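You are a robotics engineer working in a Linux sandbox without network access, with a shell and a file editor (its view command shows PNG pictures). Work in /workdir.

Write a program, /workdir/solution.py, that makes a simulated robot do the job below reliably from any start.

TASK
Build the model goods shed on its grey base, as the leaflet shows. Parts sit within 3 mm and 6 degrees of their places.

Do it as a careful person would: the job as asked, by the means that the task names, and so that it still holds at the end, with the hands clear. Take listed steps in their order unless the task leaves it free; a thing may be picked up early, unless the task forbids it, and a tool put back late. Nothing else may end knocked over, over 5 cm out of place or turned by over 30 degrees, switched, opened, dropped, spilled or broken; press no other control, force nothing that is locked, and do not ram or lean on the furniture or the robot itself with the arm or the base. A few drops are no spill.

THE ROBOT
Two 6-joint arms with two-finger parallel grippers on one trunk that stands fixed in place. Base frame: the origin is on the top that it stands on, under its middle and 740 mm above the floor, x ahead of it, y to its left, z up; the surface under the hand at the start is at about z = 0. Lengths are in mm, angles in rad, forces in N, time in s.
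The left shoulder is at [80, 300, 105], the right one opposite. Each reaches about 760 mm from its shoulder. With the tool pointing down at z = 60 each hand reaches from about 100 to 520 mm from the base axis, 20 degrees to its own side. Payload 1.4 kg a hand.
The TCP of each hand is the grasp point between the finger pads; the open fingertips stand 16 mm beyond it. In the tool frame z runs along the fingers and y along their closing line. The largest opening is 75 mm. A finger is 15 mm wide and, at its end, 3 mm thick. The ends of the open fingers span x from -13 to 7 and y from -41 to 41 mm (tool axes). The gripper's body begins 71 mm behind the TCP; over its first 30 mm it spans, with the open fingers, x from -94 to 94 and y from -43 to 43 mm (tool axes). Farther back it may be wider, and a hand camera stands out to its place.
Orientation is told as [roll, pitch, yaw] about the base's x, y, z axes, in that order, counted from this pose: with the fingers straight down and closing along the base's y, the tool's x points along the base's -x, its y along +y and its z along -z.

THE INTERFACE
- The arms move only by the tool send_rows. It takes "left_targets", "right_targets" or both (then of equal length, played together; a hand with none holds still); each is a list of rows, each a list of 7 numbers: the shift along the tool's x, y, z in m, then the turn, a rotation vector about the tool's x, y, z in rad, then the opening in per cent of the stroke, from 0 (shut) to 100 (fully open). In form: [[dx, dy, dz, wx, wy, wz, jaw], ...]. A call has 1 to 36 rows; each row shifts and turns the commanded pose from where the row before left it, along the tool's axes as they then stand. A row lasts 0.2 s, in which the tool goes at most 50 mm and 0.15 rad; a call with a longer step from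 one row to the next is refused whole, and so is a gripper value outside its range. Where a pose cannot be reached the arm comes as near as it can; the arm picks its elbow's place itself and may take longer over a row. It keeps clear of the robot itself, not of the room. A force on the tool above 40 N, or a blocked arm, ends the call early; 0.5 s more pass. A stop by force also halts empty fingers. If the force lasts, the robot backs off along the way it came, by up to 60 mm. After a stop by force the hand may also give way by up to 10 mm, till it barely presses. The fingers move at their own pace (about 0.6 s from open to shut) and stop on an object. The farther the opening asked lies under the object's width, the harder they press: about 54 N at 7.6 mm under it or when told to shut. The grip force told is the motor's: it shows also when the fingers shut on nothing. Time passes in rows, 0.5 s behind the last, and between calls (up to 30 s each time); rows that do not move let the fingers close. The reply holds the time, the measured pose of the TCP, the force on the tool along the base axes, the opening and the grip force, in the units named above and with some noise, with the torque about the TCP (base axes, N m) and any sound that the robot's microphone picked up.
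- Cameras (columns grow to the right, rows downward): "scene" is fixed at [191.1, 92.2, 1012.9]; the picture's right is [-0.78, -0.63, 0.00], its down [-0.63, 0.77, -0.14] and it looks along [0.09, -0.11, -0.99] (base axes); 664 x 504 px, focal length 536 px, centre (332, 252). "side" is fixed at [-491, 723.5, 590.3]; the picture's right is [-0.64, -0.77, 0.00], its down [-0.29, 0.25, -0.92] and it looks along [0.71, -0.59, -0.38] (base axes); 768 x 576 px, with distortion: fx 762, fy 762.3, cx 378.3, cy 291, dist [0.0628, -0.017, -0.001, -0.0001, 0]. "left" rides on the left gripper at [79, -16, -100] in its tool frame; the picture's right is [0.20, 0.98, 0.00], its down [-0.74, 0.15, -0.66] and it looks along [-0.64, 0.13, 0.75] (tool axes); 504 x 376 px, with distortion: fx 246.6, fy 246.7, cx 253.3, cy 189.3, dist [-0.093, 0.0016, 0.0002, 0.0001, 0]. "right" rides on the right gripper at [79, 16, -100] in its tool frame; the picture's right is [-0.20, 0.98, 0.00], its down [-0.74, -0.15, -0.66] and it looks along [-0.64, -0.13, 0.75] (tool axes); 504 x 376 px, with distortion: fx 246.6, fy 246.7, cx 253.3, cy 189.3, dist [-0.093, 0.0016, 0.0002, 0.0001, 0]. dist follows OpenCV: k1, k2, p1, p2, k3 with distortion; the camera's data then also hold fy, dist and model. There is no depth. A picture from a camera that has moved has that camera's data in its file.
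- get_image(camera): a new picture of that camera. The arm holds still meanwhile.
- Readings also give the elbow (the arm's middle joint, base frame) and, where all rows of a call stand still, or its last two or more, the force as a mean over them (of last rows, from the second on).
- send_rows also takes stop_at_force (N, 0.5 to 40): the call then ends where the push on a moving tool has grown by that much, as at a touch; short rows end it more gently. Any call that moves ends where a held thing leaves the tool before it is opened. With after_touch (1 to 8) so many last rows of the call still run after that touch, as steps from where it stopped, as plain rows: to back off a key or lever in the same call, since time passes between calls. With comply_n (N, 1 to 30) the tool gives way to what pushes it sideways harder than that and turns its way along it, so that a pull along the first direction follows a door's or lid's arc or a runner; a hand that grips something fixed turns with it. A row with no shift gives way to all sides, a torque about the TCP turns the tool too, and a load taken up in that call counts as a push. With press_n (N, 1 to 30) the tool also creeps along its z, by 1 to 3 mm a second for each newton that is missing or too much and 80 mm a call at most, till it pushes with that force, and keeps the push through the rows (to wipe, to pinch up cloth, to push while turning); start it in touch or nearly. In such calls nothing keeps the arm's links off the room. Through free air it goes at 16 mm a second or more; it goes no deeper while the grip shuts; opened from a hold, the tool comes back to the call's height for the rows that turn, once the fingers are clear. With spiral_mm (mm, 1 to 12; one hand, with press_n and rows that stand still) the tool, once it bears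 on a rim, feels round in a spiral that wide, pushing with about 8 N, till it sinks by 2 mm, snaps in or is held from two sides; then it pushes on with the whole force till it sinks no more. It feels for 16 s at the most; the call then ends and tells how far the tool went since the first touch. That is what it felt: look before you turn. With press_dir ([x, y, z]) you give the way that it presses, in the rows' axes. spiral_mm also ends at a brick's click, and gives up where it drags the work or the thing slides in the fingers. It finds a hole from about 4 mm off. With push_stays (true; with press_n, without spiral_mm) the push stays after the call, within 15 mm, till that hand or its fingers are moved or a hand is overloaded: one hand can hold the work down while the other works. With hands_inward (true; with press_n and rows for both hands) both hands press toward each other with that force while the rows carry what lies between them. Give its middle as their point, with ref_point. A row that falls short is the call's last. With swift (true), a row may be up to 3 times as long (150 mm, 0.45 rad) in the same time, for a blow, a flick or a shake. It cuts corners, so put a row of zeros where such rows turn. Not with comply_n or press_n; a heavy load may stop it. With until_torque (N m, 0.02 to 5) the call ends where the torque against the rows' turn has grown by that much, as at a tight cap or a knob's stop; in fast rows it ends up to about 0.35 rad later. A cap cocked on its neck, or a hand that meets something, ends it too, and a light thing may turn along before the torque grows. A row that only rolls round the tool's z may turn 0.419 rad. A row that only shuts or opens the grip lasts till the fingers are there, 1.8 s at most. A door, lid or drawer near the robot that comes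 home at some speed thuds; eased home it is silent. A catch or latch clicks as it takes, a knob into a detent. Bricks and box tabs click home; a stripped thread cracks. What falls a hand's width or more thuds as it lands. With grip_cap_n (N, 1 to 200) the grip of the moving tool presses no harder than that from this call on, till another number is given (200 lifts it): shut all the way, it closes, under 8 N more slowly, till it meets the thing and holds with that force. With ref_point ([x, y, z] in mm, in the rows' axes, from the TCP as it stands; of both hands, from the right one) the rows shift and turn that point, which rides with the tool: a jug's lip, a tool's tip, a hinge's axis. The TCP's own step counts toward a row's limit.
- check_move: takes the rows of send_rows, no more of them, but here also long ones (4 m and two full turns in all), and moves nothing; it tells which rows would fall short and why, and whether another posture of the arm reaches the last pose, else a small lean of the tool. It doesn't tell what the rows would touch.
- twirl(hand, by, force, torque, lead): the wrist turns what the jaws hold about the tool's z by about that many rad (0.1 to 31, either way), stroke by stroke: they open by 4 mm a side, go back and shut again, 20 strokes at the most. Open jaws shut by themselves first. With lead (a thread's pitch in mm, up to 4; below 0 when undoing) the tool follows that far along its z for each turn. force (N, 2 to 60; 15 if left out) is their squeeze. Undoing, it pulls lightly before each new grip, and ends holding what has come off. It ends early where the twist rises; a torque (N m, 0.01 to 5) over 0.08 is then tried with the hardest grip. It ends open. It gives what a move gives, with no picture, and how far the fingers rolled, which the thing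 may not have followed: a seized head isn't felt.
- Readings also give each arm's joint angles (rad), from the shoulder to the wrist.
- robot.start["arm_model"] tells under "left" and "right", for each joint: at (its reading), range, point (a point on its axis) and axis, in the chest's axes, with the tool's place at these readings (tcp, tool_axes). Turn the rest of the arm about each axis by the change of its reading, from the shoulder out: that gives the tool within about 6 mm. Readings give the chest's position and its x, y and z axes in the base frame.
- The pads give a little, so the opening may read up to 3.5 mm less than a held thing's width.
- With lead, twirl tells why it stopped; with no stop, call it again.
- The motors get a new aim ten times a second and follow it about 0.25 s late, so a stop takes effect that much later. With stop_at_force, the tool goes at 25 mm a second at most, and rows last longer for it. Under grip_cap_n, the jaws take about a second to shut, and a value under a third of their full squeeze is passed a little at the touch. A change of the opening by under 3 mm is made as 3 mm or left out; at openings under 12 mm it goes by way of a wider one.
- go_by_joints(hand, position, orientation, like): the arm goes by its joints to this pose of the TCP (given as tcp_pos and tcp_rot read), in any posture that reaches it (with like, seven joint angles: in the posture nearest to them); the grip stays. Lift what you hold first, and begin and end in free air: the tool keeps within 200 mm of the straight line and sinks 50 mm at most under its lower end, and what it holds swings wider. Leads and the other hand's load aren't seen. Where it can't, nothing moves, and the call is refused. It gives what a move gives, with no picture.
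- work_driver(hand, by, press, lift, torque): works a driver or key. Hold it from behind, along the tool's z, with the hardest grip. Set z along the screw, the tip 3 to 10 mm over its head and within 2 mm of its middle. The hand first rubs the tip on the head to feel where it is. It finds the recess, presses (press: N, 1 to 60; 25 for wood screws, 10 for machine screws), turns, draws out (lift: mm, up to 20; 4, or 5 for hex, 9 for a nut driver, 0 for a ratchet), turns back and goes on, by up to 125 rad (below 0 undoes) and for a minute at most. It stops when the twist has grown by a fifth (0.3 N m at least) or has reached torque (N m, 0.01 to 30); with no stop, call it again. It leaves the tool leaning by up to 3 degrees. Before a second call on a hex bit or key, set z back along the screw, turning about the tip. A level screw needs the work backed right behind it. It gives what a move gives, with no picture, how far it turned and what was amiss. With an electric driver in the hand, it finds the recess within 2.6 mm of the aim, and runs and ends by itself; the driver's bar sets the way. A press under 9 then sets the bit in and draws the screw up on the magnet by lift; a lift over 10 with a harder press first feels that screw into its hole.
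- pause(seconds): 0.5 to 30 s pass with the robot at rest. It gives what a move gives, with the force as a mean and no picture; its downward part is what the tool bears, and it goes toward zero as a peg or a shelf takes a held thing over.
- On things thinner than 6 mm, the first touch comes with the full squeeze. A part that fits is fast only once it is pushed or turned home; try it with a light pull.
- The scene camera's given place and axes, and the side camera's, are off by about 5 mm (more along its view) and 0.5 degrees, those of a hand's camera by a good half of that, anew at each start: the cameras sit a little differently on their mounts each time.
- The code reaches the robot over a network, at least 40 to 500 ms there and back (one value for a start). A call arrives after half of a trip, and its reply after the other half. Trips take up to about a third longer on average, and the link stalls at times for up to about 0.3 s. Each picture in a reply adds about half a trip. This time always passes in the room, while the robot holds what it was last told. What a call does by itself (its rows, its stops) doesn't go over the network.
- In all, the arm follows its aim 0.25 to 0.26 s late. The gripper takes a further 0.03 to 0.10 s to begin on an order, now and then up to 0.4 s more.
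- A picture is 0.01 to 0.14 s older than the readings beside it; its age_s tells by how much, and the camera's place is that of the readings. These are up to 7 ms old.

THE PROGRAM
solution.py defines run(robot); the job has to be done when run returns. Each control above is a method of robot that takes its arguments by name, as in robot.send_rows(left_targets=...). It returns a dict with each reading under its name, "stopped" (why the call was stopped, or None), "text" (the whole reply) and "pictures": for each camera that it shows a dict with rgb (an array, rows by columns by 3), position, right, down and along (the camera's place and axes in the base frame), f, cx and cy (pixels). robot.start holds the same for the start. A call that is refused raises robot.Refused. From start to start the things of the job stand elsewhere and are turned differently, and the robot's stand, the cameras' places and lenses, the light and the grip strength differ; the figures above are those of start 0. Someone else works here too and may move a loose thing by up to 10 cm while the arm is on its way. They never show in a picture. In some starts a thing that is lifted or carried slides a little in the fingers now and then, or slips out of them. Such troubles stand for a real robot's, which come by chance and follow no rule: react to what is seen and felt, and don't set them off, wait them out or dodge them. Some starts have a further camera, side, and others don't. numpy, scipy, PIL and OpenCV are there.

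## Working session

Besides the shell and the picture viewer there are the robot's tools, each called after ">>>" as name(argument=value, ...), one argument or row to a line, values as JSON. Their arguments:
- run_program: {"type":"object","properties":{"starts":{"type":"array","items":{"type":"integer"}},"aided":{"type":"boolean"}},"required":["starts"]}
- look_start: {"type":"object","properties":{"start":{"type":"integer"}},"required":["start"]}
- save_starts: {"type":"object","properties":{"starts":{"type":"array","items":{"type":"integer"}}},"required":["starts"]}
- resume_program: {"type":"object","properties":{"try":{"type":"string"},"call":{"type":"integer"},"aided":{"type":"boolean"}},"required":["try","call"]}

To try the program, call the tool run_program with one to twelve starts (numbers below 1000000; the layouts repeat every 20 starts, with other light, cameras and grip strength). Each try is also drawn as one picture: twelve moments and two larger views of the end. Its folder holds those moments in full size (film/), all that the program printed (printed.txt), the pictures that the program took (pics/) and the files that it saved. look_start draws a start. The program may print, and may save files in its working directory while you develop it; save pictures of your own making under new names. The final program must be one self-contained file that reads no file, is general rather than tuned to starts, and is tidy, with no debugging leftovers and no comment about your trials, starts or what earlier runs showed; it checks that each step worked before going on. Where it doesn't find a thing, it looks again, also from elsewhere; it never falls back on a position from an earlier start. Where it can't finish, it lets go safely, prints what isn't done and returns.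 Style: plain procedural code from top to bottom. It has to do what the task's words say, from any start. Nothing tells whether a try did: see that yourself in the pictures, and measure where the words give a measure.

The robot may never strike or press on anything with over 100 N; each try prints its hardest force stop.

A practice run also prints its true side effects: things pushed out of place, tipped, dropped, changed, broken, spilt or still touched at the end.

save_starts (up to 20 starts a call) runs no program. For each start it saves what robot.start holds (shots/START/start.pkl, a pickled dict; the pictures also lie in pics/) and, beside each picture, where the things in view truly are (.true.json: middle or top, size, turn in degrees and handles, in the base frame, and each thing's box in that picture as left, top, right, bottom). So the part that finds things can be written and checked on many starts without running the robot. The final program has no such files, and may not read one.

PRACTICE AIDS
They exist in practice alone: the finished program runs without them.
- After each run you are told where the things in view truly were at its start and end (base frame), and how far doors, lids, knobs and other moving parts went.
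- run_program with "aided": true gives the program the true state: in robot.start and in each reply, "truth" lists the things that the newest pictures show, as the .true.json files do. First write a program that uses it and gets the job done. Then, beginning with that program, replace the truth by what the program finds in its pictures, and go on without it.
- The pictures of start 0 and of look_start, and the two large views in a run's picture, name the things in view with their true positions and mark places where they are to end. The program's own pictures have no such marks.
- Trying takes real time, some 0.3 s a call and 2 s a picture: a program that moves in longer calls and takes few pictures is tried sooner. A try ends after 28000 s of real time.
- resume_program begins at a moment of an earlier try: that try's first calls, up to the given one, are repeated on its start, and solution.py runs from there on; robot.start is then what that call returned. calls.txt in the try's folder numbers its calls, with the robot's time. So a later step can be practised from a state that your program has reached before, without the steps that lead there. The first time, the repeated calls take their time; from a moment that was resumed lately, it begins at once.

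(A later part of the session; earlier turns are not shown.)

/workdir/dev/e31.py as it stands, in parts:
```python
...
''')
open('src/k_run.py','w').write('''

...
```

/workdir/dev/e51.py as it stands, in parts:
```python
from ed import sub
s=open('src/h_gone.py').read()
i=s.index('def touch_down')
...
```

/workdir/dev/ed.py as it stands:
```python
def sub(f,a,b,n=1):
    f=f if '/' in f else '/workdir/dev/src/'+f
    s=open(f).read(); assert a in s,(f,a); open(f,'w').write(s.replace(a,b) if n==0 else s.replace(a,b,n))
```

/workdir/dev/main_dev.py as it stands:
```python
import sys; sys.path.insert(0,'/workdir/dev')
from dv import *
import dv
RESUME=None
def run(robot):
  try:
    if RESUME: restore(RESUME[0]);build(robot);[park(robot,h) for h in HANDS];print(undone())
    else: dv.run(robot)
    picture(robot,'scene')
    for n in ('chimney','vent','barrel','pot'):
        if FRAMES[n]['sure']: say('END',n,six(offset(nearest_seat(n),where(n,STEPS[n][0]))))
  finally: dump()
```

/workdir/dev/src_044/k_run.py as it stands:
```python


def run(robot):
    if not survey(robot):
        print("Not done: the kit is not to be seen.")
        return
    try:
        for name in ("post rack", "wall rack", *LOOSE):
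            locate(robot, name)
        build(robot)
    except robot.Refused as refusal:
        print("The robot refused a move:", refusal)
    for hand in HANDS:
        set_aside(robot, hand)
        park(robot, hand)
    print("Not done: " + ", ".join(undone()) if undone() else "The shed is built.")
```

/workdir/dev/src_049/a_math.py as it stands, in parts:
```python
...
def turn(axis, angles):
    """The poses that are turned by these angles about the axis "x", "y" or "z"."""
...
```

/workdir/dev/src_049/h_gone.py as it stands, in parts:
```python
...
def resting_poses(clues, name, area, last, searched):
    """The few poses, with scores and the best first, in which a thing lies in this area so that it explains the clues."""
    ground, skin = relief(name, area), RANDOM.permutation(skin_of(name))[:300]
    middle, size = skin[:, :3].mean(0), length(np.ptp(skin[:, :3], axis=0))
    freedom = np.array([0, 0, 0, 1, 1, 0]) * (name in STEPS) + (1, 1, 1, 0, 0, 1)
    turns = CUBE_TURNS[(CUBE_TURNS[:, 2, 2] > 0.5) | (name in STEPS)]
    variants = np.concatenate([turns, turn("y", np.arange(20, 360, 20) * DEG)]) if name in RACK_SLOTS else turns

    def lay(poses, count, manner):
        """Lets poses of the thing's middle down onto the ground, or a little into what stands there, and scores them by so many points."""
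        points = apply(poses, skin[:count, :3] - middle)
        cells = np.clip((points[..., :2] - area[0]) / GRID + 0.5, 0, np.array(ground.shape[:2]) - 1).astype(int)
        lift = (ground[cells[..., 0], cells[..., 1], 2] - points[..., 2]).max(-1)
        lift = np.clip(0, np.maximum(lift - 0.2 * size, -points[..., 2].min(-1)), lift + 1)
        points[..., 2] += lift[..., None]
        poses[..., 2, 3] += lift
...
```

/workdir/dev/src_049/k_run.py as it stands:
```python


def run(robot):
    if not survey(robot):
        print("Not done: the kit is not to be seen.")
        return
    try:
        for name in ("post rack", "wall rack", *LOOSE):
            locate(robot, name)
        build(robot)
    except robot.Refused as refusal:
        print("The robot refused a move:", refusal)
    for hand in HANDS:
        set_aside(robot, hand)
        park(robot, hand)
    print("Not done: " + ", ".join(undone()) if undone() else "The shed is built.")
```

```bash
cd /workdir/dev; cat src/c_parts.py src/g_plan.py | head -300
```

```text
# ---------------------------------------------------------------- the kit

FINGER_SECTIONS = [(13.7, 7, -4, -0.3, 2.5), (0.2, 7.5, -15.8, -0.5, 4.5), (-13.5, 7.5, -27.9, 0.3, 7),
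                   (-57.7, 7.6, -68.0, 3.2, 25.0), (-62.0, 7.6, -90.0, 3.2, 25.0)]  # z, front, back, inside, outside
SOCKETS = [(x, y) for x in (-78, -10, 58) for y in (-40, 40)]
RACK_HOLES = [(x, y) for x in (25, -25) for y in (48, 0, -48)]
RACK_SLOTS = {"door": (-69, -48), "window 1": (-23, -48), "window 2": (23, -48), "plain": (69, -48),
              "partition": (-69, 42), "gable 1": (0, 42), "gable 2": (69, 42)}
RACKED = {**{f"post {number}": ("post rack", at(*hole, 4)) for number, hole in enumerate(RACK_HOLES, 1)},
          **{name: ("wall rack", at(*slot, 4, np.pi / 2)) for name, slot in RACK_SLOTS.items()}}
LOOSE = ("base", "roof", "beam", "chimney", "barrel", "vent", "pot")
DECK = 18.0


def finger(side):
    solids = [solid([(x, side * y, z) for z, *xy in pair for x in xy[:2] for y in xy[2:]], "finger")
              for pair in zip(FINGER_SECTIONS, FINGER_SECTIONS[1:])]
    return shape(solids + [box((-90, 9), sorted((-60 * side, 25 * side)), (-100, -60), "finger")], above=-45)


def oblongs(middles, x_size, y_size):
    return [(x - x_size / 2, x + x_size / 2, y - y_size / 2, y + y_size / 2) for x, y in middles]


def base():
    slab = pierced((-101.9, 101.9), (-61.9, 61.9), (0, DECK), oblongs(SOCKETS, 16.7, 16.7), 5, "stone")
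    step = box((-63.9, -24.2), (-57.9, -48.7), (DECK, 20), "step")
    return shape([*slab, step], [block(204, 124, (0, DECK), "stone")], above=1)


def wall_rack():
    slots = list(RACK_SLOTS.values())
    return shape(pierced((-81.9, 81.9), (-85, 85), (0, 13.7), oblongs(slots[:4], 7.6, 61.1) + oblongs(slots[4:], 7.6, 73.3), 4, "rack"))


def post():
    ribs = [(3.5, 14), (3.5, 70), (5, 74.5)]
    solids = [block(16, 16, (0, 14), "post"), stack([(8.6, 8.6, 14), (8.6, 8.6, 70), (7.8, 7.8, 74.5)], "groove")]
    return shape(solids + [solid([(a * x, b * y, z) for w, z in ribs for x in (w, 8) for y in (w, 8)], "post")
                           for a in (-1, 1) for b in (-1, 1)])


def panel(*joinery):
    return shape([block(58.8, 5.5, (0, 61), "cream"), block(55.9, 5.6, (0, 59.2), "brick"), *joinery])


def notched(half, eaves, peak, notch, floor, thickness, paint):
    """The solids of a gable-shaped plate with a notch in its peak."""
    wall = [(side * x, z) for x, z in ((half, 0), (half, eaves), (notch, floor)) for side in (-1, 1)]
    horns = [[(side * half, eaves), (side * notch, peak), (side * notch, eaves)] for side in (-1, 1)]
    return [plate(outline, thickness, paint) for outline in (wall, *horns)]


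def gable(thickness, *facing):
    hull = plate([(side * x, z) for x, z in ((35.5, 0), (35.5, 71.3), (5.5, 92.2)) for side in (-1, 1)], 6, "cream")
    return shape([*notched(35.4, 71.2, 92.2, 5.5, 80, thickness, "cream"), *facing], [hull])


def roof():
    slopes = [solid([(x, a * y, z) for x in (-82, 82) for y, z in ((56.2, 4.2), (54, 0), (0, 43.1), (0, 39.7))], "slate") for a in (-1, 1)]
    ridge = [prism(xs, ((6, 39.1), (6, 47.8), (3.2, 50.3)), "ridge") for xs in ((-82, -62), (-36, 36), (62, 82))]
    collars = [part for x, dx, dy in ((-47, 14.9, 10.9), (50, 13.9, 13.9))
               for part in pierced((x - dx, x + dx), (-dy, dy), (34, 52.1), oblongs([(x, 0)], 2 * dx - 6.7, 2 * dy - 6.7), 43.2, "lead", "lead")]
    hulls = [prism((-82, 82), ((56, 0), (56, 3), (0, 42)), "slate"), block(164, 12, (38, 50), "ridge")]
    return shape(slopes + ridge + collars, hulls + [box((x - 14, x + 14), (-14, 14), (34, 52), "lead") for x in (-49, 49)])


def leaflet():
    def patch(ys, heights, proud, paint):
        return solid(apply(turn("y", 30 * DEG), list(itertools.product((-proud, 1), ys, heights))), paint)

    sketches = [patch((y - 30, y + 30), (h - 18, h + 18), 0.1, "print") for y in (-150, -50, 50, 150) for h in (38, 125, 213)]
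    return shape([patch((-211, 211), (1.2, 303), 0, "paper"), patch((-196.5, -105.8), (17.5, 73), 0.2, "ink"),
                  *map(faint, [patch((-85, -10), (22, 72), 0.2, "ink"), *sketches])],
                 [plate([(-3, 0), (149, 266), (250, 0)], 427, "paper")], pitch=4.0)


FINGERS = {side: finger(side) for side in (-1, 1)}
FORMS = {
    "mat": shape([block(326, 640, (0.4, 0.7), "mat")], pitch=4.0),
    "leaflet": leaflet(),
    "base": base(),
    "post rack": shape(pierced((-41.9, 41.9), (-67.8, 67.8), (0, 13.7), oblongs(RACK_HOLES, 18.1, 18.1), 4, "rack")),
    "wall rack": wall_rack(),
    "post": post(),
    "plain": panel(),
    "window": panel(faint(block(26.3, 5.8, (25.2, 51.5), "cream")), faint(block(22.6, 5.9, (26.5, 49), "glass")), block(29, 9.7, (22.7, 25.2), "cream")),
    "door": panel(block(30.1, 6.4, (0, 42.5), "green"), block(33.9, 11.4, (42.5, 47), "cream")),
    "gable": gable(5.5, *notched(34, 70.1, 89.7, 5.7, 76.7, 5.6, "brick")),
    "partition": gable(5.85),
    "beam": shape([prism((-76, 76), ((4.1, 0), (5, 4), (5, 11.4), (0, 15)), "beam")]),
    "roof": roof(),
    "chimney": shape([stack([(17.9, 17.9, 0), (19.8, 19.8, 1), (19.8, 19.8, 8.9)], "cream"), block(19.8, 19.8, (8.9, 32.8), "brick"),
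                      block(21.8, 21.8, (32.8, 41.7), "cream"), drum(6.4, (41.7, 41.75), "flue")]),
    "vent": shape([stack([(19.6, 11.9, 0), (22, 14.3, 1.2), (22, 14.3, 24.5)], "zinc"), faint(block(18.3, 14.4, (10.3, 21.1), "pane")),
                   stack([(25.4, 16.9, 24.5), (11, 0, 31)], "lid")]),
    "barrel": shape([drum(10.7, (0, 29.8), "blue", 1.0)]),
    "pot": shape([drum(6.05, (0, 20), "clay", 1.5), drum(6.7, (20, 22), "clay"), drum(4.2, (22, 22.05), "soot")]),
}
# In how many ways each kind of thing looks the same when it is turned about its upright axis, if not in two.
WAYS = {"post": 4, "chimney": 4, "barrel": 36, "pot": 18, "roof": 1, "base": 1, "wall rack": 1}


def kind_of(name):
    return name.rstrip(" 0123456789")


def symmetries(name):
    ways = WAYS.get(kind_of(name), 2)
    return turn("z", np.arange(ways) * 2 * np.pi / ways)


def differ(name, A, B):
    """Whether a thing is turned clearly otherwise in the two poses."""
    return np.trace((inverse(A) @ B @ symmetries(name)).T).max() < 3.5


# ---------------------------------------------------------------- keeping clear

def finger_balls():
    """Balls (x, y, z, radius) that fill the finger on the +y side, with its pad at y = 0."""
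    heights, backs, thicknesses = np.array(FINGER_SECTIONS[::-1])[:, [0, 2, 4]].T
    balls = []
    for z in (13.5, 8, 1, -7, -16, -27, -40, -55, -72):
        radius = max(np.interp(z, heights, thicknesses) / 2, 2.0)
        front, back = 7.5 - radius, np.interp(z, heights, backs) + 0.7 * radius
        count = int((front - back) / max(8.0, 1.6 * radius)) + 2
        balls += [(x, radius, z, radius) for x in np.linspace(back, front, count)]
    return np.array(balls)


FINGER_BALLS = finger_balls()
BODY_BALLS = np.array([(x, y, -80, 22) for x in (-72, -44, -14) for y in (-25, 0, 25)]
                      + [(x, -6 - x / 8, -122 + x / 8, 10) for x in range(0, 70, 13)]
                      + [(-44, 0, -125, 32), (-44, 0, -166, 34), (85, -17, -109, 21)])
LINK_BALLS = [np.array(balls, float) for balls in (
    [(0, 0, z, 42) for z in (90, 150, 210, 264)],
    [(-30, 0, z, 40) for z in (40, 100, 160, 220)],
    [(0, 0, WRIST, 42), (0, 0, 35, 36), (62, 0, 18, 40)])]
# The robot stops the arm about where these balls round the hand's body and each finger meet these round the arm's foot.
GUARDED_BODY = np.array([(98, -20, -108, 29), (88, -22, -59, 13), (-76, 25, -63, 41), (-76, -25, -63, 41)])
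GUARDED_FINGER = np.array([(-14, -5, -54, 53), (-3, -6, 1, 34)])
GUARDED_FOOT = np.array([(2, 0, -12, 45), (-15, 0, -53, 48), (14, 66, -67, 15), (14, -66, -67, 15)])
FIXTURES = {}


def hand_balls(hand, openings):
    fingers = np.concatenate([FINGER_BALLS + (0, opening / 2, 0, 0) for opening in openings])
    return np.concatenate([fingers, fingers * (1, -1, 1, 1), BODY_BALLS * (1, HANDS[hand], 1, 1)])


def moved_hull(planes, T):
    normals = planes[:, :3] @ T[:3, :3].T
    return np.c_[normals, planes[:, 3] - normals @ T[:3, 3]]


def hulls_of(names):
    return [moved_hull(planes, where(name)) for name in names for planes in FRAMES[name]["form"]["hulls"]]


def obstacles(hand, skip=()):
    """The planes of the convex hulls that this arm must keep clear of, apart from these things. The table comes first."""
    fixed = [hull for name, hulls in FIXTURES.items() if name != hand for hull in hulls]
    return fixed + hulls_of([name for name in scenery() if name not in ("mat", *skip)])


def gaps(centres, radii, hulls):
    """For each set of balls, the least gap to these hulls."""
    points = centres.reshape(-1, 3).T.astype(np.float32)
    least = np.full(points.shape[1], 1e3, np.float32)
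    for planes in hulls:
        planes = planes.astype(np.float32)
        least = np.minimum(least, (planes[:, :3] @ points + planes[:, 3:]).max(0))
    return (least.reshape(centres.shape[:-1]) - radii).min(-1, initial=1e3)


def arm_balls(hand, q, balls):
    """The centres, at each of these joint angles, and the radii of these balls on the tool and of those on the links."""
    *arm, tool = [where(hand + " foot") @ T for T in links(q)]
    centres = [apply(T, some[:, :3]) for T, some in zip([tool @ FRAMES[hand]["T"], *arm], [balls, *LINK_BALLS])]
    return np.concatenate(centres, -2), np.concatenate([balls, *LINK_BALLS])[:, 3]


def guard_gap(hand, q, opening):
    """How far the arm is from being stopped. An overlap counts for little: the border is blurred, and trying is harmless."""
    finger = GUARDED_FINGER + (0, opening / 2, 0, 0)
    balls = np.concatenate([GUARDED_BODY * (1, HANDS[hand], 1, 1), finger, finger * (1, -1, 1, 1)])
    centres = apply(links(q - FRAMES[hand + " zero"]["errors"])[3], balls[:, :3])
    gap = (length(centres[..., None, :] - GUARDED_FOOT[:, :3]) - balls[:, 3:] - GUARDED_FOOT[:, 3]).min((-1, -2)) - 4
    return np.maximum(gap, gap / 4)


def clearance(hand, q, openings, hulls, load=None):
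    """The least gap, at each of these joint angles, between the room and the arm with its load,
    which is given as points in the tool's axes."""
    balls = hand_balls(hand, openings)
    if load is not None:
        balls = np.concatenate([np.c_[load, np.zeros(len(load))], balls])
    centres, radii = arm_balls(hand, q, balls)
    body = slice(len(balls) - len(BODY_BALLS), len(balls))
    upper_arm = centres[..., None, len(balls):len(balls) + 4, :]
    own = (length(centres[..., body, None, :] - upper_arm).min(-1) - 45 - radii[body]).min(-1)
    beyond_shoulder = np.arange(len(radii)) != len(balls)
    return np.minimum(np.minimum(own, guard_gap(hand, q, max(openings))), gaps(centres[..., beyond_shoulder, :], radii[beyond_shoulder], hulls))


def load_of(hand):
    name = ARMS[hand]["held"]
    return apply(where(name, hand), FRAMES[name]["form"]["outline"]) if name else None


def ways_out(q):
    """Postures to pass next to this one: raised by more and more, or drawn back along the fingers."""
    back = joints_for(links(q)[3] @ at(z=-50))
    return [q - (0, lift, 0, 0, 0, 0) for lift in (0, 0.12, 0.25, 0.45)] + ([] if np.isnan(back).any() else [back])


def legs(corners):
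    """About how far the hand goes from each of these postures to the next."""
    return length(np.diff(corners, axis=-2) * (330, 330, 330, 200, 200, 100)) + 1e-6


def postures_along(corners, ways):
    """The postures that lie so far along the legs between these corners."""
    sizes = legs(corners)[..., None, :]
    return corners[..., :1, :] + np.clip((ways[..., None] - np.cumsum(sizes, -1)) / sizes + 1, 0, 1) @ np.diff(corners, axis=-2)


def route(hand, goal):
    """Joint angles that lead to the goal, clear of the room but low with a load, and slowly at either end; None if none do."""
    start, hulls, load = ARMS[hand]["q"], obstacles(hand), load_of(hand)
    openings = [max(ARMS[hand]["opening"], ARMS[hand]["jaw"])]
    ends = clearance(hand, np.array([start, goal]), openings, hulls, load)
    tries, best = np.array(list(itertools.product([start], ways_out(start), ways_out(goal), [goal]))), None
    for _ in range(12):
        total = legs(tries).sum(1)
        ways = total[:, None] * np.sin(np.linspace(0, np.pi / 2, 56)) ** 2
        q = postures_along(tries, ways)
        wanted = np.minimum(np.minimum(ends[0] + 0.25 * ways, ends[1] + 0.25 * (total[:, None] - ways)) - 2, 25)
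        lack = ((wanted - clearance(hand, q, openings, hulls, load)) / (1 + np.maximum(wanted, 0) / 8)).max(1)
        heights = links(q)[3][..., 2, 3] * (load is not None)
        climb = heights.max(1) - heights[0, [0, -1]].max()
        cost = total + 2 * climb + 300 * np.maximum(lack, 0) + 1e4 * (room_in_joints(hand, tries[:, 1:3]).min(1) < -0.03)
        k = cost.argmin()
        if best is None or cost[k] < best[0]:
            best = cost[k], lack[k], climb[k], tries[k]
        if best[1] < 0.4 and best[2] < 50:
            break
        tries = np.repeat([best[3]], 24, axis=0)
        tries[:, 1:3] += RANDOM.normal(size=(24, 2, 6)) * (0.12, 0.15, 0.2, 0.2, 0.1, 0.2) * RANDOM.uniform(0.05, 1.3, (24, 2, 1))
    say("  carry" if load is not None else "  way", ARMS[hand]["held"], ends.round(), round(best[1], 1), round(best[2]))
    marks = np.cumsum(legs(best[3]))
    slowly = np.array([way for way in (4, 12, 25, 45, 70, 100) if way < marks[-1] / 2])
    return postures_along(best[3], np.sort(np.r_[marks[:2], marks, slowly, marks[-1] - slowly])) if best[1] < 2.5 else None


def pass_through(robot, hand, goal):
    """Brings the arm to these joint angles, clear of the room; a move that ends early is planned anew."""
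    for _ in range(3):
        set_aim(robot, hand)
        path = None if np.isnan(goal).any() else route(hand, goal)
        if path is not None and follow(robot, hand, path):
            return True
    return False


def park(robot, hand, heading=2.3):
    """Raises the arm and swings it out by this angle to its side, where it is out of the way."""
    parked = np.array([heading * HANDS[hand], -0.1, 1.4, 1.3, 0.0, 0.0])
    return np.abs(ARMS[hand]["q"] - parked).max() < 0.2 or pass_through(robot, hand, parked)


def travel(robot, hand, goal):
    return all(park(robot, other) for other in HANDS if other != hand) and pass_through(robot, hand, goal)


def enter_fixtures():
    """The table, the arms' columns and the trunk with its pole, which leans backward."""
    FIXTURES["table"] = [np.array([[0, 0, 1.0, -0.5]])]
    FIXTURES["trunk"] = [drum(52, (0, 110), "lead", sides=10)["planes"],
                         solid([(x - back, y, z) for x in (-30, 30) for y in (-30, 30) for back, z in ((0, 90), (190, 640))], "lead")["planes"]]
    FIXTURES["columns"] = [moved_hull(part["planes"], at(FOOT[0], FOOT[1] * side)) for side in HANDS.values()
                           for part in (drum(45, (0, 140), "lead", sides=10), block(70, 204, (0, 8), "lead"))]
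    for hand in HANDS:
        FIXTURES[hand] = [moved_hull(drum(75, (0, 430), "lead", sides=10)["planes"], at(*foot_of(hand)[:2, 3]))]
```

```bash
cd /workdir/dev; cat src/i_grasp.py
```

```text
# ---------------------------------------------------------------- choosing a grasp

# Where the pads may press each kind of part: the point, the turn that takes the part's y axis to
# their closing line, the part's width there, and how far beyond the TCP that point may lie.
ON_Y, ON_X, ON_MINUS_Y = turn("z", np.array([0, 90, 180]) * DEG)
PANEL_EDGES = [((0, 0, z), ON_X, 58.8, (12, 15, 18)) for z in (30, 45)]
PANEL_HOLDS = [((x, 0, z), ON_Y, 5.5, (0, 8)) for x in (-8, 0, 8) for z in (44, 48, 53)] + PANEL_EDGES
GABLE_HOLDS = ([((x, 0, z), ON_Y, 5.5, (0,)) for x in (-8, 0, 8) for z in (42, 54, 66)]
               + [((0, 0, z), ON_X, 70.8, (12, 15, 18)) for z in (35, 55)])
HOLDS = {
    "post": [((0, 0, 57), ON_Y, 16, (0, 9, 12)), ((0, 0, 45), ON_Y, 16, (9, 12))],
    "plain": PANEL_HOLDS, "window": PANEL_HOLDS, "gable": GABLE_HOLDS, "partition": GABLE_HOLDS,
    "door": [((x, 0, z), ON_Y, width, depths) for x in (-8, 0, 8) for z, width, depths in ((45, 11.4, (0, 8)), (55, 5.5, (9,)))] + PANEL_EDGES,
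    "beam": [((x, 0, 7.5), way, width, (9.5, 11.5, 13.5)) for x in (-68, -42, -32, -24, -17, 17, 24, 32, 42, 68)
             for way, width in ((ON_Y, 10), (turn("x", 90 * DEG), 15))],
    "roof": [((50, 0, 46), ON_MINUS_Y, 27.8, (5, 8)), ((-47, 0, 46), ON_Y, 21.8, (6.5, 9)),
             *[((x, 0, 46), ON_MINUS_Y if x > 0 else ON_Y, 12, (9, 11)) for x in (-25, -10, 10, 25)],
             *[((x, 46 * side, 8.6), turn("x", 55 * side * DEG) @ way, 4, (8,))
               for x in (-35, 0, 35) for side in (-1, 1) for way in (ON_Y, ON_MINUS_Y)]],
    "chimney": [((0, 0, 36), ON_Y, 21.8, (-8, 0, 7, 10))],
    "vent": [((0, 0, 23), way, width, (0, 4, 9, 12)) for way, width in ((ON_Y, 17), (ON_X, 24.8))],
    "barrel": [((x, 0, 22), ON_Y, 21.4, (0, 5, 9)) for x in (-2.5, 0, 2.5)],
    "pot": [((0, 0, 19), ON_Y, 13.3, (3, 6, 9)), ((0, 0, 14), ON_Y, 13.3, (11, 13))],
}
# A fallen part is laid down flat for a new grasp, but these two are let go leaning by this, and then tip upright.
TIPS = {"beam": 19 * DEG, "roof": 40 * DEG}
HALF_IN = 36.0  # a wall that the hand cannot bring right down is let go this high in its grooves
PAD = np.array([(x, 0, z) for x in np.linspace(-4, 7, 6) for z in np.linspace(-12, 13, 18)])
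LEANS = at(z=8) @ turn("x", np.array([0, -12, 12]) * DEG) @ at(z=-8)  # a loose part follows pads that close leaning by this
JAW_ROOM = 15.0  # by how much the fingers open wider than the part
SETBACKS = {hand: [] for hand in HANDS}  # poses of each hand in which it has failed to take or set a part


def grasps(name):
    """The poses of the TCP on a part in which a hand touches it with the pads alone, the part's
    width at each, and how firm each is: the more of the pads it covers, the firmer."""
    found, form = [], FRAMES[name]["form"]
    tilts = turn("y", np.arange(-180, 180, 10) * DEG) @ DOWN
    for point, way, width, depths in HOLDS[kind_of(name)]:
        balls = np.concatenate([hand_balls(hand, [width + 2]) for hand in HANDS])
        for depth in depths:
            poses = at(*point) @ way @ tilts @ at(z=-depth)
            poses = poses[gaps(apply(poses, balls[:, :3]), balls[:, 3], form["pieces"]) > 0]
            covered = (gaps(apply(poses, PAD)[:, :, None], 0, form["hulls"]) < 0).mean(1) ** 0.5
            found += [(T, width, share * (1 - length(point[:2]) / 300)) for T, share in zip(poses, covered)]
    poses, widths, firmness = map(np.array, zip(*found))
    return poses, widths, firmness / firmness.max()


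def headroom(name, T, grasp):
    """How far the hand must rise from this grasp to be clear above the part in pose T."""
    top = apply(T, FRAMES[name]["form"]["outline"])[..., 2].max(-1)
    return top + 28 - (T @ grasp)[..., 2, 3]


def ease(hand, name, T, poses, widths, entry=None):
    """From 0 to 1, for each turn of the part that looks the same and each grasp: how well the hand
    takes the part from pose T or, given the depth of its seat, sets it there."""
    poses = symmetries(name)[:, None] @ poses
    worth, tools, hulls = np.zeros(poses.shape[:2]), T @ poses, obstacles(hand, [name])
    middle = apply(T, FRAMES[name]["form"]["outline"]).mean(0) + (0, 0, (entry or 0) + 5)
    rolled = np.abs(tools[..., 2, 1]) > 0.45
    downward = (tools[..., 2, 2] < 0.05) & (np.abs(tools[..., 2, 0]) < 0.92) & (~rolled | (name in TIPS and lean_of(T) > 10 * DEG))
    for width in np.unique(widths):
        some = np.nonzero(downward & (widths == width))
        heights = (np.full(len(some[0]), entry + 10) if entry else headroom(name, T, poses[some]))[:, None] * (0, 0.2, 0.5, 1)
        q = joints_at(hand, at(z=heights, yaw=0 * heights) @ tools[some][:, None])
        openings = width, min(width + JAW_ROOM, STROKE)
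        clear = np.interp(room_in_joints(hand, q).min(-1), (0.01, 0.02, 0.05, 0.1), (0, 0.45, 0.7, 1))
        clear[clear > 0] *= np.interp(clearance(hand, q[clear > 0, 0], openings, hulls[:1]), (-2.5, -1, 1, 5), (0, 0.4, 0.75, 1))
        room = clearance(hand, q[clear > 0], openings, hulls[1:]).min(1) - 9 * rolled[some][clear > 0]
        clear[clear > 0] *= np.interp(room, (-7, -1, 1, 3, 8), (0, 0.03, 0.3, 0.65, 1))
        upright = np.exp(-(np.arcsin(-tools[some][:, 2, 0]) - 5 * DEG) ** 2)
        sight = np.linspace((tools[some] @ FRAMES[hand + " camera"]["T"])[:, :3, 3], middle, 14, axis=1)[:, :-2]
        seen = np.interp(gaps(sight, 0, hulls), (-3, 3), (0.65, 1)) if entry else 1
        worth[some] = clear * upright * seen
    for failed in SETBACKS[hand]:
        unlike = np.square((tools - failed)[..., :3, :] / (0.6, 0.6, 0.6, 40)).sum((-1, -2))
        worth *= 1 - 0.7 * np.exp(-unlike)
    return worth


def strewn_poses(name, area, level, leans):
    """Random poses in which a part rests on a level within this area, with one of these leans."""
    spots = RANDOM.uniform(*area, (3000, 2))
    poses = at(*spots.T, yaw=RANDOM.uniform(-np.pi, np.pi, len(spots))) @ turn("x", RANDOM.choice(leans, len(spots)))
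    poses[:, 2, 3] = level - apply(poses[0], FRAMES[name]["form"]["outline"])[:, 2].min()
    return poses


def perches(rack):
    """Places for the beam on top of a rack, with one end standing out so that a finger has room under it."""
    form, places = FRAMES[rack]["form"], []
    poses = strewn_poses("beam", (form["low"][:2] + 15, form["high"][:2] - 15), form["high"][2], [TIPS["beam"]])
    poses = poses[gaps(apply(where(rack) @ poses, FORMS["beam"]["outline"]), 0, obstacles(None, ["beam", rack])[1:]) > 10]
    for hand, end, facing in itertools.product(HANDS, (-68, 68), (0, np.pi)):
        q = joints_at(hand, where(rack) @ poses @ at(end, 0, 7.5) @ turn("x", -90 * DEG) @ turn("z", facing) @ DOWN @ at(z=-11))
        room = np.minimum(200 * room_in_joints(hand, q), clearance(hand, np.nan_to_num(q), [30], obstacles(hand, ["beam"])[1:]))
        places += [(rack, poses[k], 4) for k in np.argsort(-room)[:3] if room[k] > 9]
    return places


def spare_places(name):
    """Places (support, pose on it, depth) where a part can be put down for a new grasp: free places
    in or on the racks, and free spots on the table, where it stands up or, if it has fallen over, lies."""
    form, hulls, fallen = FRAMES[name]["form"], obstacles(None, family(name))[1:], lean_of(where(name)) > 12 * DEG
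    places = [(rack, place, 10) for other, (rack, place) in RACKED.items()
              if name in RACKED and rack == RACKED[name][0] and (other == name or FRAMES[other]["parent"] == "base")
              and FRAMES[other]["form"]["high"][0] >= form["high"][0]]
    if fallen and name == "beam":
        places += perches("wall rack") + perches("post rack")
    filling = np.concatenate([form["outline"], (form["outline"] + form["outline"].mean(0)) / 2])
    area = np.clip(where("mat")[:2, 3] + [(-200, -310), (250, 310)], (150, -900), (500, 900))
    for lean, height in [(0, 0), (TIPS["roof"], 3) if name == "roof" else (90 * DEG, 0)][:1 + fallen]:
        poses = strewn_poses(name, area, height, (-lean, lean))
        free, count = gaps(apply(poses, filling), 0, hulls), 40 if lean else 5 + 50 // len(symmetries(name))
        ample = 25 if steadiness(name, (None, poses[0])) == 1 else 70
        places += [(None, poses[k], 8 if height else 4) for k in np.argsort(-np.minimum(free, ample), kind="stable")[:count] if free[k] > 8]
    return places


def pose_of(place):
    return where(place[0]) @ place[1] if place[0] else place[1]


def steadiness(name, place):
    """Less than 1 where a wall would stand free on its edge, from where it mostly falls flat."""
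    return 0.03 if name in RACK_SLOTS and not place[0] and lean_of(place[1]) < 45 * DEG else 1.0


def plan_move(name, goal):
    """The best next move of a part toward its goal: the hand, the grasp, the lean in which to take it, the part's width
    there and the place to bring it to, which is a spare one if no grasp serves both for taking it and for the goal."""
    poses, widths, firmness = grasps(name)

    def eases(T, entry=None, lean=LEANS[0]):
        return np.array([ease(hand, name, T, poses @ lean, widths, entry) for hand in HANDS])

    def link(start, end):
        """How well each hand and grasp serves for a move, given its ease at either end."""
        return start.max(1) * end.max(1) * firmness

    def through(start, stop):
        """The worth of the whole way to the goal by a stop."""
        return link(start, stop["in"]).max() * stop["share"] * stop["onward"]

    takes = [eases(where(name))]
    if takes[0].max() < 0.4 and not FRAMES[name]["parent"]:
        takes += [0.6 * (widths < 30) * eases(where(name), None, lean) for lean in LEANS[1:]]
    ends = [(goal, 1.0)] + [((goal[0], at(z=HALF_IN) @ goal[1], goal[2] - HALF_IN), 0.5)] * (name in RACK_SLOTS)
    ends = [{"place": place, "in": eases(pose_of(place), place[2]), "share": share, "onward": 1.0} for place, share in ends]
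    here, stops = np.max(takes, 0), list(ends)
    wanted = 0.22 * (here * firmness).max() * (ends[0]["in"] * firmness).max()
    for place in [] if any(through(here, end) >= wanted for end in ends) else spare_places(name):
        out = eases(pose_of(place))
        stops.append({"place": place, "in": eases(pose_of(place), place[2]), "out": out,
                      "share": 0.5 * steadiness(name, place), "onward": max(through(out, end) for end in ends)})
        if through(here, stops[-1]) > 1.4 * wanted:
            break
    for stop in stops[len(ends):]:
        stop["onward"] = max(through(stop["out"], other) for other in stops)
    stop = max(stops, key=lambda stop: through(here, stop))
    side, k = np.unravel_index(link(here, stop["in"]).argmax(), (len(HANDS), len(poses)))
    lean, way = np.unravel_index(np.array(takes)[:, side, :, k].argmax(), (len(takes), here.shape[1]))
    before, after = symmetries(name)[[way, stop["in"][side, :, k].argmax()]]
    support, T, entry = stop["place"]
    move = list(HANDS)[side], before @ poses[k], LEANS[lean], widths[k], (support, T @ after @ inverse(before), entry)
    say("STEP", name, move[0], round(through(here, stop), 2), "tilt", round(np.arcsin(-(where(name) @ move[1])[2, 0]) / DEG), "lean", lean, move[1][:3, 3], move[3], round(firmness[k], 2), move[4][0], move[4][1][:3, 3], round(lean_of(T) / DEG))
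    return move if through(here, stop) > 0 else None


def access(name, T):
    """From 0 to 1: how well the better hand takes a part from this pose."""
    poses, widths, _ = grasps(name)
    return max(ease(hand, name, T, poses, widths).max() for hand in HANDS)


def plan_drag(name):
    """For a loose part that is hard to get at: a hand, its pose with the shut fingertips on the part's middle,
    and the shift along the table that frees the part. None if no shift helps."""
    T, hulls, now = where(name), obstacles(None, family(name))[1:], access(name, where(name))
    if now > 0.25 or FRAMES[name]["parent"]:
        return None
    outline, middle = apply(T, FRAMES[name]["form"]["outline"]), apply(T, skin_of(name)[:, :3]).mean(0)
    top = 1e3 - cast(at(*middle[:2], 1e3), np.array([(0, 0, -1.0)]), [name])[0][0]
    shifts = apply(turn("z", np.arange(24) * 15 * DEG), [(way, 0, 0) for way in range(0, 121, 10)])
    free = gaps(outline + shifts[:, :, None], 0, hulls)
    passable = np.cumprod(free > min(free[0, 0], 2) - 1.5, 1) > 0
    tools = at(*middle[:2], top, RANDOM.uniform(-np.pi, np.pi, 150)) @ turn("y", RANDOM.normal(0, 15, 150) * DEG) @ DOWN @ at(z=-14)
    plans = [(2 * now + 0.02, None)]
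    for way, far in np.argwhere(passable & (np.arange(13) % 4 == 0)):
        shift = shifts[way, far]
        stations = pose(np.tile(np.eye(3), (4, 1, 1)), [(0, 0, 30), (0, 0, 0), shift / 2, shift])
        gain = far and access(name, stations[3] @ T) * np.interp(free[way, far], (-5, 15), (0.6, 1)) * (1 - far / 60)
        for hand in HANDS if gain > max(map(first, plans)) else ():
            q = joints_at(hand, stations @ tools[:, None])
            room = clearance(hand, np.nan_to_num(q), [0], obstacles(hand, [name])[1:]).min(1)
            fits = np.interp(room, (-3, 2, 12), (0, 0.6, 1)) * np.clip(room_in_joints(hand, q).min(1) / 0.08, 0, 1) * np.exp(-4 * tools[:, 2, 0] ** 2)
            plans.append((gain * fits.max(), (hand, tools[fits.argmax()], shift)))
    say("DRAG", name, round(now, 2), round(max(plans, key=first)[0], 2), max(plans, key=first)[1] and max(plans, key=first)[1][::2])
    return max(plans, key=first)[1]


def spare_place(hand, name):
    """The best place to put down the part that this hand holds; None if the hand has room at none."""
    grasp, width = where(hand, name)[None], np.array([ARMS[hand]["width"]])
    worths = [(worth * steadiness(name, place), (place[0], place[1] @ turned, place[2])) for place in spare_places(name)
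              for worth, turned in zip(ease(hand, name, pose_of(place), grasp, width, place[2])[:, 0], symmetries(name))]
    return max([(0.005, None), *worths], key=first)[1]
```

```bash
cd /workdir/dev; cat > e60.py <<'EOF'
from ed import sub
sub('h_gone.py','''    variants = np.concatenate([turns, turn("y", np.arange(20, 360, 20) * DEG)]) if name in RACK_SLOTS else turns
''','''    rolls = turn("x" if name == "beam" else "y", np.arange(18, 360, 18) * DEG)
    variants = np.concatenate([turns, rolls]) if name in (*RACK_SLOTS, "beam") else turns
''')
sub('k_run.py','''    except robot.Refused as refusal:
        print("The robot refused a move:", refusal)
''','''    except (robot.Refused, ValueError) as trouble:
        print("Cannot go on:", trouble)
''')
EOF
PYTHONPATH=. python e60.py; cat dv.py; cp main_dev.py ../solution.py
```

```text
"""dev harness: the core plus logging, aided map, overlays"""
import glob,pickle,json,sys,time,os
sys.path.insert(0,'/workdir/dev')
for _f in sorted(glob.glob('/workdir/dev/src/[a-z]_*.py')): exec(compile(open(_f).read(),_f,'exec'))
from camu import sheet,start
np.set_printoptions(precision=2,suppress=True,linewidth=200)
KIND={'goods shed base':'base','grooved timber post':'post','door panel':'door','window panel':'window','plain brick panel':'plain','plastered partition':'partition','brick gable':'gable','ridge beam':'beam','slate roof':'roof'}
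def truth_of(s): return json.load(open(f'/workdir/shots/{s%20}/pics/000_scene.true.json'))['things']
def aided_map(truth,leaf=((470,257),(507,-143))):
    x,y=truth[1]['centre'][0]+25,truth[1]['centre'][1]-48
    put('mat',at(x+98,y+225),spread(3,3,.1,.01,.01,.1),form=FORMS['mat'])
    put('post rack',at(x,y),spread(.5,.5,.1,.02,.02,.2),form=FORMS['post rack']);put('wall rack',at(x+45,y+450),spread(2,2,.1,.02,.02,.2),form=FORMS['wall rack'])
    n={}
    for t in truth:
        k=KIND[t['name']];n[k]=n.get(k,0)+1;name=f'{k} {n[k]}' if k in('post','window','gable') else k
        put(name,at(*t['centre'][:2],t['foot_top_z'][0],t['yaw']*DEG),spread(.7,.7,.1,.05,.05,.6) if k in('base','roof','beam') else spread(.6,.6,.1,.2,.2,.6),form=FORMS[k])
    A,B=np.array(leaf,float);u=unit(B-A);m=np.array([-u[1],u[0]])
    FIXTURES['leaflet']=[solid([(*(p+m*d),z) for p in(A-5*u,B+5*u) for d,z in((0,0),(150,262),(250,0))],'lead')['planes']]
LOG=[];_picture=picture;_fit=fit;T0=time.time()
def picture(robot,hand):
    dump();v=_picture(robot,hand);LOG.append(dict(view={**v,'rgb':v['rgb'].astype(np.uint8),'slopes':{}},hand=hand,arms={h:dict(a) for h,a in ARMS.items()},before=small(remember()),fits=[]));v['n']=len(LOG)-1;return v
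def small(m): return m[0].astype(np.float32)[:6*len(m[1]),:6*len(m[1])].copy(),{n:{k:v for k,v in f.items() if k not in('form','gain')} for n,f in m[1].items()}
def fit(view,names):
    t=time.time();r=_fit(view,names)
    if 'n' in view and LOG[view['n']]: LOG[view['n']]['fits'].append((names,r,small(remember())[1]))
    say('  fit',view.get('n'),{k:(int(c),round(float(s),2)) for k,(c,s) in r.items() if c},f'{time.time()-t:.1f}s');return r
OUT=[]
def say(*a):
    OUT.append(' '.join(str(x) for x in a))
    if os.path.basename(os.getcwd())=='dev': print(OUT[-1])
    else: open('say.txt','a').write(f'[{time.time()-T0:.0f}] '+OUT[-1]+'\n')
def dump():
    os.makedirs('L',exist_ok=True)
    for i,l in enumerate(LOG):
        if l is not None: pickle.dump(l,open(f'L/{i:03d}.pkl','wb'))
        if i<len(LOG)-1: LOG[i]=None
class Lazy:
    def __init__(s,d): s.f=sorted(glob.glob(d+'/L/*.pkl'))
    def __len__(s): return len(s.f)
    def __getitem__(s,i): return pickle.load(open(s.f[i],'rb'))
def rundir(n,s=''): return sorted(glob.glob(f'/workdir/runs/{n:03d}_*{s}'))[0]
def runlog(n,s=''): return Lazy(rundir(n,s))
def form_of(n): return FINGERS[int(n.split()[-1])] if 'finger' in n else FORMS.get(kind_of(n))
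def load(l,k=None):
    """sets the map to before a logged picture (k None) or after its k-th fit"""
    cov,fr=l['before'];fr=fr if k is None or not l['fits'] else l['fits'][k][2]
    FRAMES.clear();COV[:]=0;COV[:len(cov),:len(cov)]=cov;ARMS.clear();ARMS.update({h:dict(a) for h,a in l['arms'].items()})
    for n,f in fr.items(): FRAMES[n]={**f,'form':form_of(n),'gain':np.eye(len(COV))[f['rows']]}
    for h in HANDS: place_arm(h)
    return {**l['view'],'rgb':l['view']['rgb'].astype(np.float32),'slopes':{}}
def overlay(view,names,s=2,crop=None,gam=0.7):
    im=(255*(view['rgb']/255)**gam).astype(np.uint8);im=cv2.resize(im,None,fx=s,fy=s,interpolation=cv2.INTER_CUBIC)
    e=expected_edges(view,names) if names else {'index':[]}
    if len(e['index']):
        px,_=edge_pixels(view,e);m,w=measure(view,e,px,2.5)
        for p,a,b in zip(px,m,w): cv2.circle(im,tuple(int(round(v*16)) for v in (p+.5)*s-.5),14,(0,255,0) if abs(a)<1 and b>.3 else (255,255,0) if b>.3 else (255,0,255),-1,cv2.LINE_AA,4)
    return im if crop is None else im[int(crop[2]*s):int(crop[3]*s),int(crop[0]*s):int(crop[1]*s)]
def show(n,idx,s=1.5,cols=3,crop=(52,452,0,260),names=None,k=-1,st='',out='a'):
    L=runlog(n,st) if isinstance(n,int) else n;ims=[]
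    for i in idx:
        v=load(L[i],k);ims.append(overlay(v,[x for x in things() if 'finger' not in x or L[i]['hand'] in x] if names is None else names,s,crop))
    sheet(ims,cols,f'/workdir/v/{out}.png',1,list(idx))
def rect(view,T,ax,ra,rb,off,s=8,gam=0.6,grid=10):
    """view of the plane of thing pose T (camera axes) spanned by axes ax=(a,b); b is up"""
    a=np.arange(ra[0],ra[1],1/s);b=np.arange(rb[1],rb[0],-1/s);A,B=np.meshgrid(a,b);P=np.full((A.size,3),float(off));P[:,ax[0]]=A.ravel();P[:,ax[1]]=B.ravel()
    m=project(view,apply(T,P)).astype(np.float32).reshape(*A.shape,2)
    im=(255*(np.clip(cv2.remap(view['rgb'],m[...,0],m[...,1],cv2.INTER_CUBIC),0,255)/255.)**gam).astype(np.uint8)
    for x in range(-200,201,grid):
        for y in range(-200,201,grid): cv2.circle(im,(int((x-ra[0])*s),int((rb[1]-y)*s)),2 if x==0 or y==0 else 1,(0,255,255),-1)
    return im
def six(x): return np.r_[x[:3],x[3:]/DEG].round(2)
def begin(robot,layout):
    enter_arms(robot.start);enter_fixtures(robot.start['pictures']['scene']['position']);aided_map(truth_of(layout))
    for h in HANDS:
        confirm(make_view(h+' camera',robot.start['pictures'][h]),[f'{h} finger -1',f'{h} finger 1'],0.3);set_aim(robot,h)
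        say(h,'mount',six(offset(ARMS[h]['mount'],FRAMES[h+' camera']['T'])))
def report(layout):
    tr={KIND[t['name']]:t for t in truth_of(layout)};P=np.array(truth_of(layout)[1]['centre'][:2])+(25,-48)
    d=where('post rack')[:2,3]-P
    say('rack off',d.round(1),round(yaw_of(where('post rack'))/DEG,1),'wall',(where('wall rack','post rack')[:2,3]).round(1),'mat',where('mat','post rack')[:2,3].round(1),'leaflet',(where('leaflet')[:2,3]-where('mat')[:2,3]).round())
    W=at(*P)@inverse(where('post rack'))
    for n in('base','roof','beam'):
        T=W@where(n);say(' ',n,FRAMES[n]['sure'],(T[:2,3]-tr[n]['centre'][:2]).round(1),round(T[2,3],1),round((yaw_of(T)/DEG-tr[n]['yaw']+180)%360-180,1))
    say(' ',*[f"{n} {FRAMES[n]['sure']} {(W@where(n))[:3,3].round()} {yaw_of(where(n))/DEG:.0f}" for n in('chimney','barrel','vent','pot')])
def layout_here(): return int(os.getcwd().split('start')[-1])%20
def wrap(name,show=lambda r:r):
    f=globals()[name]
    def g(*a,**k):
        t=time.time();r=f(*a,**k);say(name,*[x for x in a if isinstance(x,str)],'->',show(r),f'{time.time()-t:.1f}s');return r
    globals()[name]=g
wrap('seek');wrap('spot');wrap('inspect');wrap('locate');wrap('pass_through');wrap('route',lambda r:r is not None);wrap('viewpoint',lambda r:r and r[0])
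SEEN=set()
def checkpoint(robot,name,done=()):
    """state for resume_program: the number of the last call is in calls.txt at this clock"""
    if name in SEEN: say('NOTE recheck',name,FRAMES[name]['sure'],six(offset(nearest_seat(name),where(name,STEPS[name][0]))));return
    SEEN.add(name)
    tag=list(STEPS).index(name) if name in STEPS else name
    r=robot.pause(seconds=0.5);say('CHECKPOINT',tag,'clock',r['clock'])
    [v.update(slopes={}) for v in FIRST_VIEWS.values()];pickle.dump((remember()[0],{n:{k:v for k,v in f.items() if k not in('form',)} for n,f in FRAMES.items()},ARMS,FIXTURES,FIRST_VIEWS if tag==0 else {},set(done)),open(f'ck_{tag}.pkl','wb'))
def restore(path):
    cov,fr,arms,fx,ln,done=pickle.load(open(path,'rb'));FIRST_VIEWS.update(pickle.load(open(os.path.dirname(path)+'/ck_0.pkl','rb'))[4]);FRAMES.clear();COV[:]=cov;ARMS.clear();ARMS.update(arms);FIXTURES.clear();FIXTURES.update(fx);enter_fixtures()
    for n,f in fr.items(): FRAMES[n]={**f,'form':form_of(n)}
    return done
wrap('gauge');wrap('take');wrap('insert');wrap('build_step');wrap('plan_move',lambda r:r is not None)
def closeups(L,items,name,z=10,r=32,s=6,cols=6,names=None,out='a'):
    """items: picture numbers or (number, fit index); a plain and an overlaid crop round a thing"""
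    ims=[];lab=[]
    for it in items:
        i,k=it if isinstance(it,tuple) else (it,-1)
        v=load(L[i],k);p=project(v,apply(where(name,v['camera']),[(0,0,z)]))[0].astype(int).clip(r,v['size']-r);c=(p[0]-r,p[0]+r,p[1]-r,p[1]+r)
        ims+=[overlay(v,[],s,c),overlay(v,names or [name],s,c)];lab+=[it]*2
    sheet(ims,cols,f'/workdir/v/{out}.png',1,lab)
def pics(n,st,t0,t1):
    import re
    return sorted({int(m[2]) for l in open(rundir(n,st)+'/say.txt') if (m:=re.match(r'\[(\d+)\]   fit (\d+)',l)) and t0<=int(m[1])<=t1})
```

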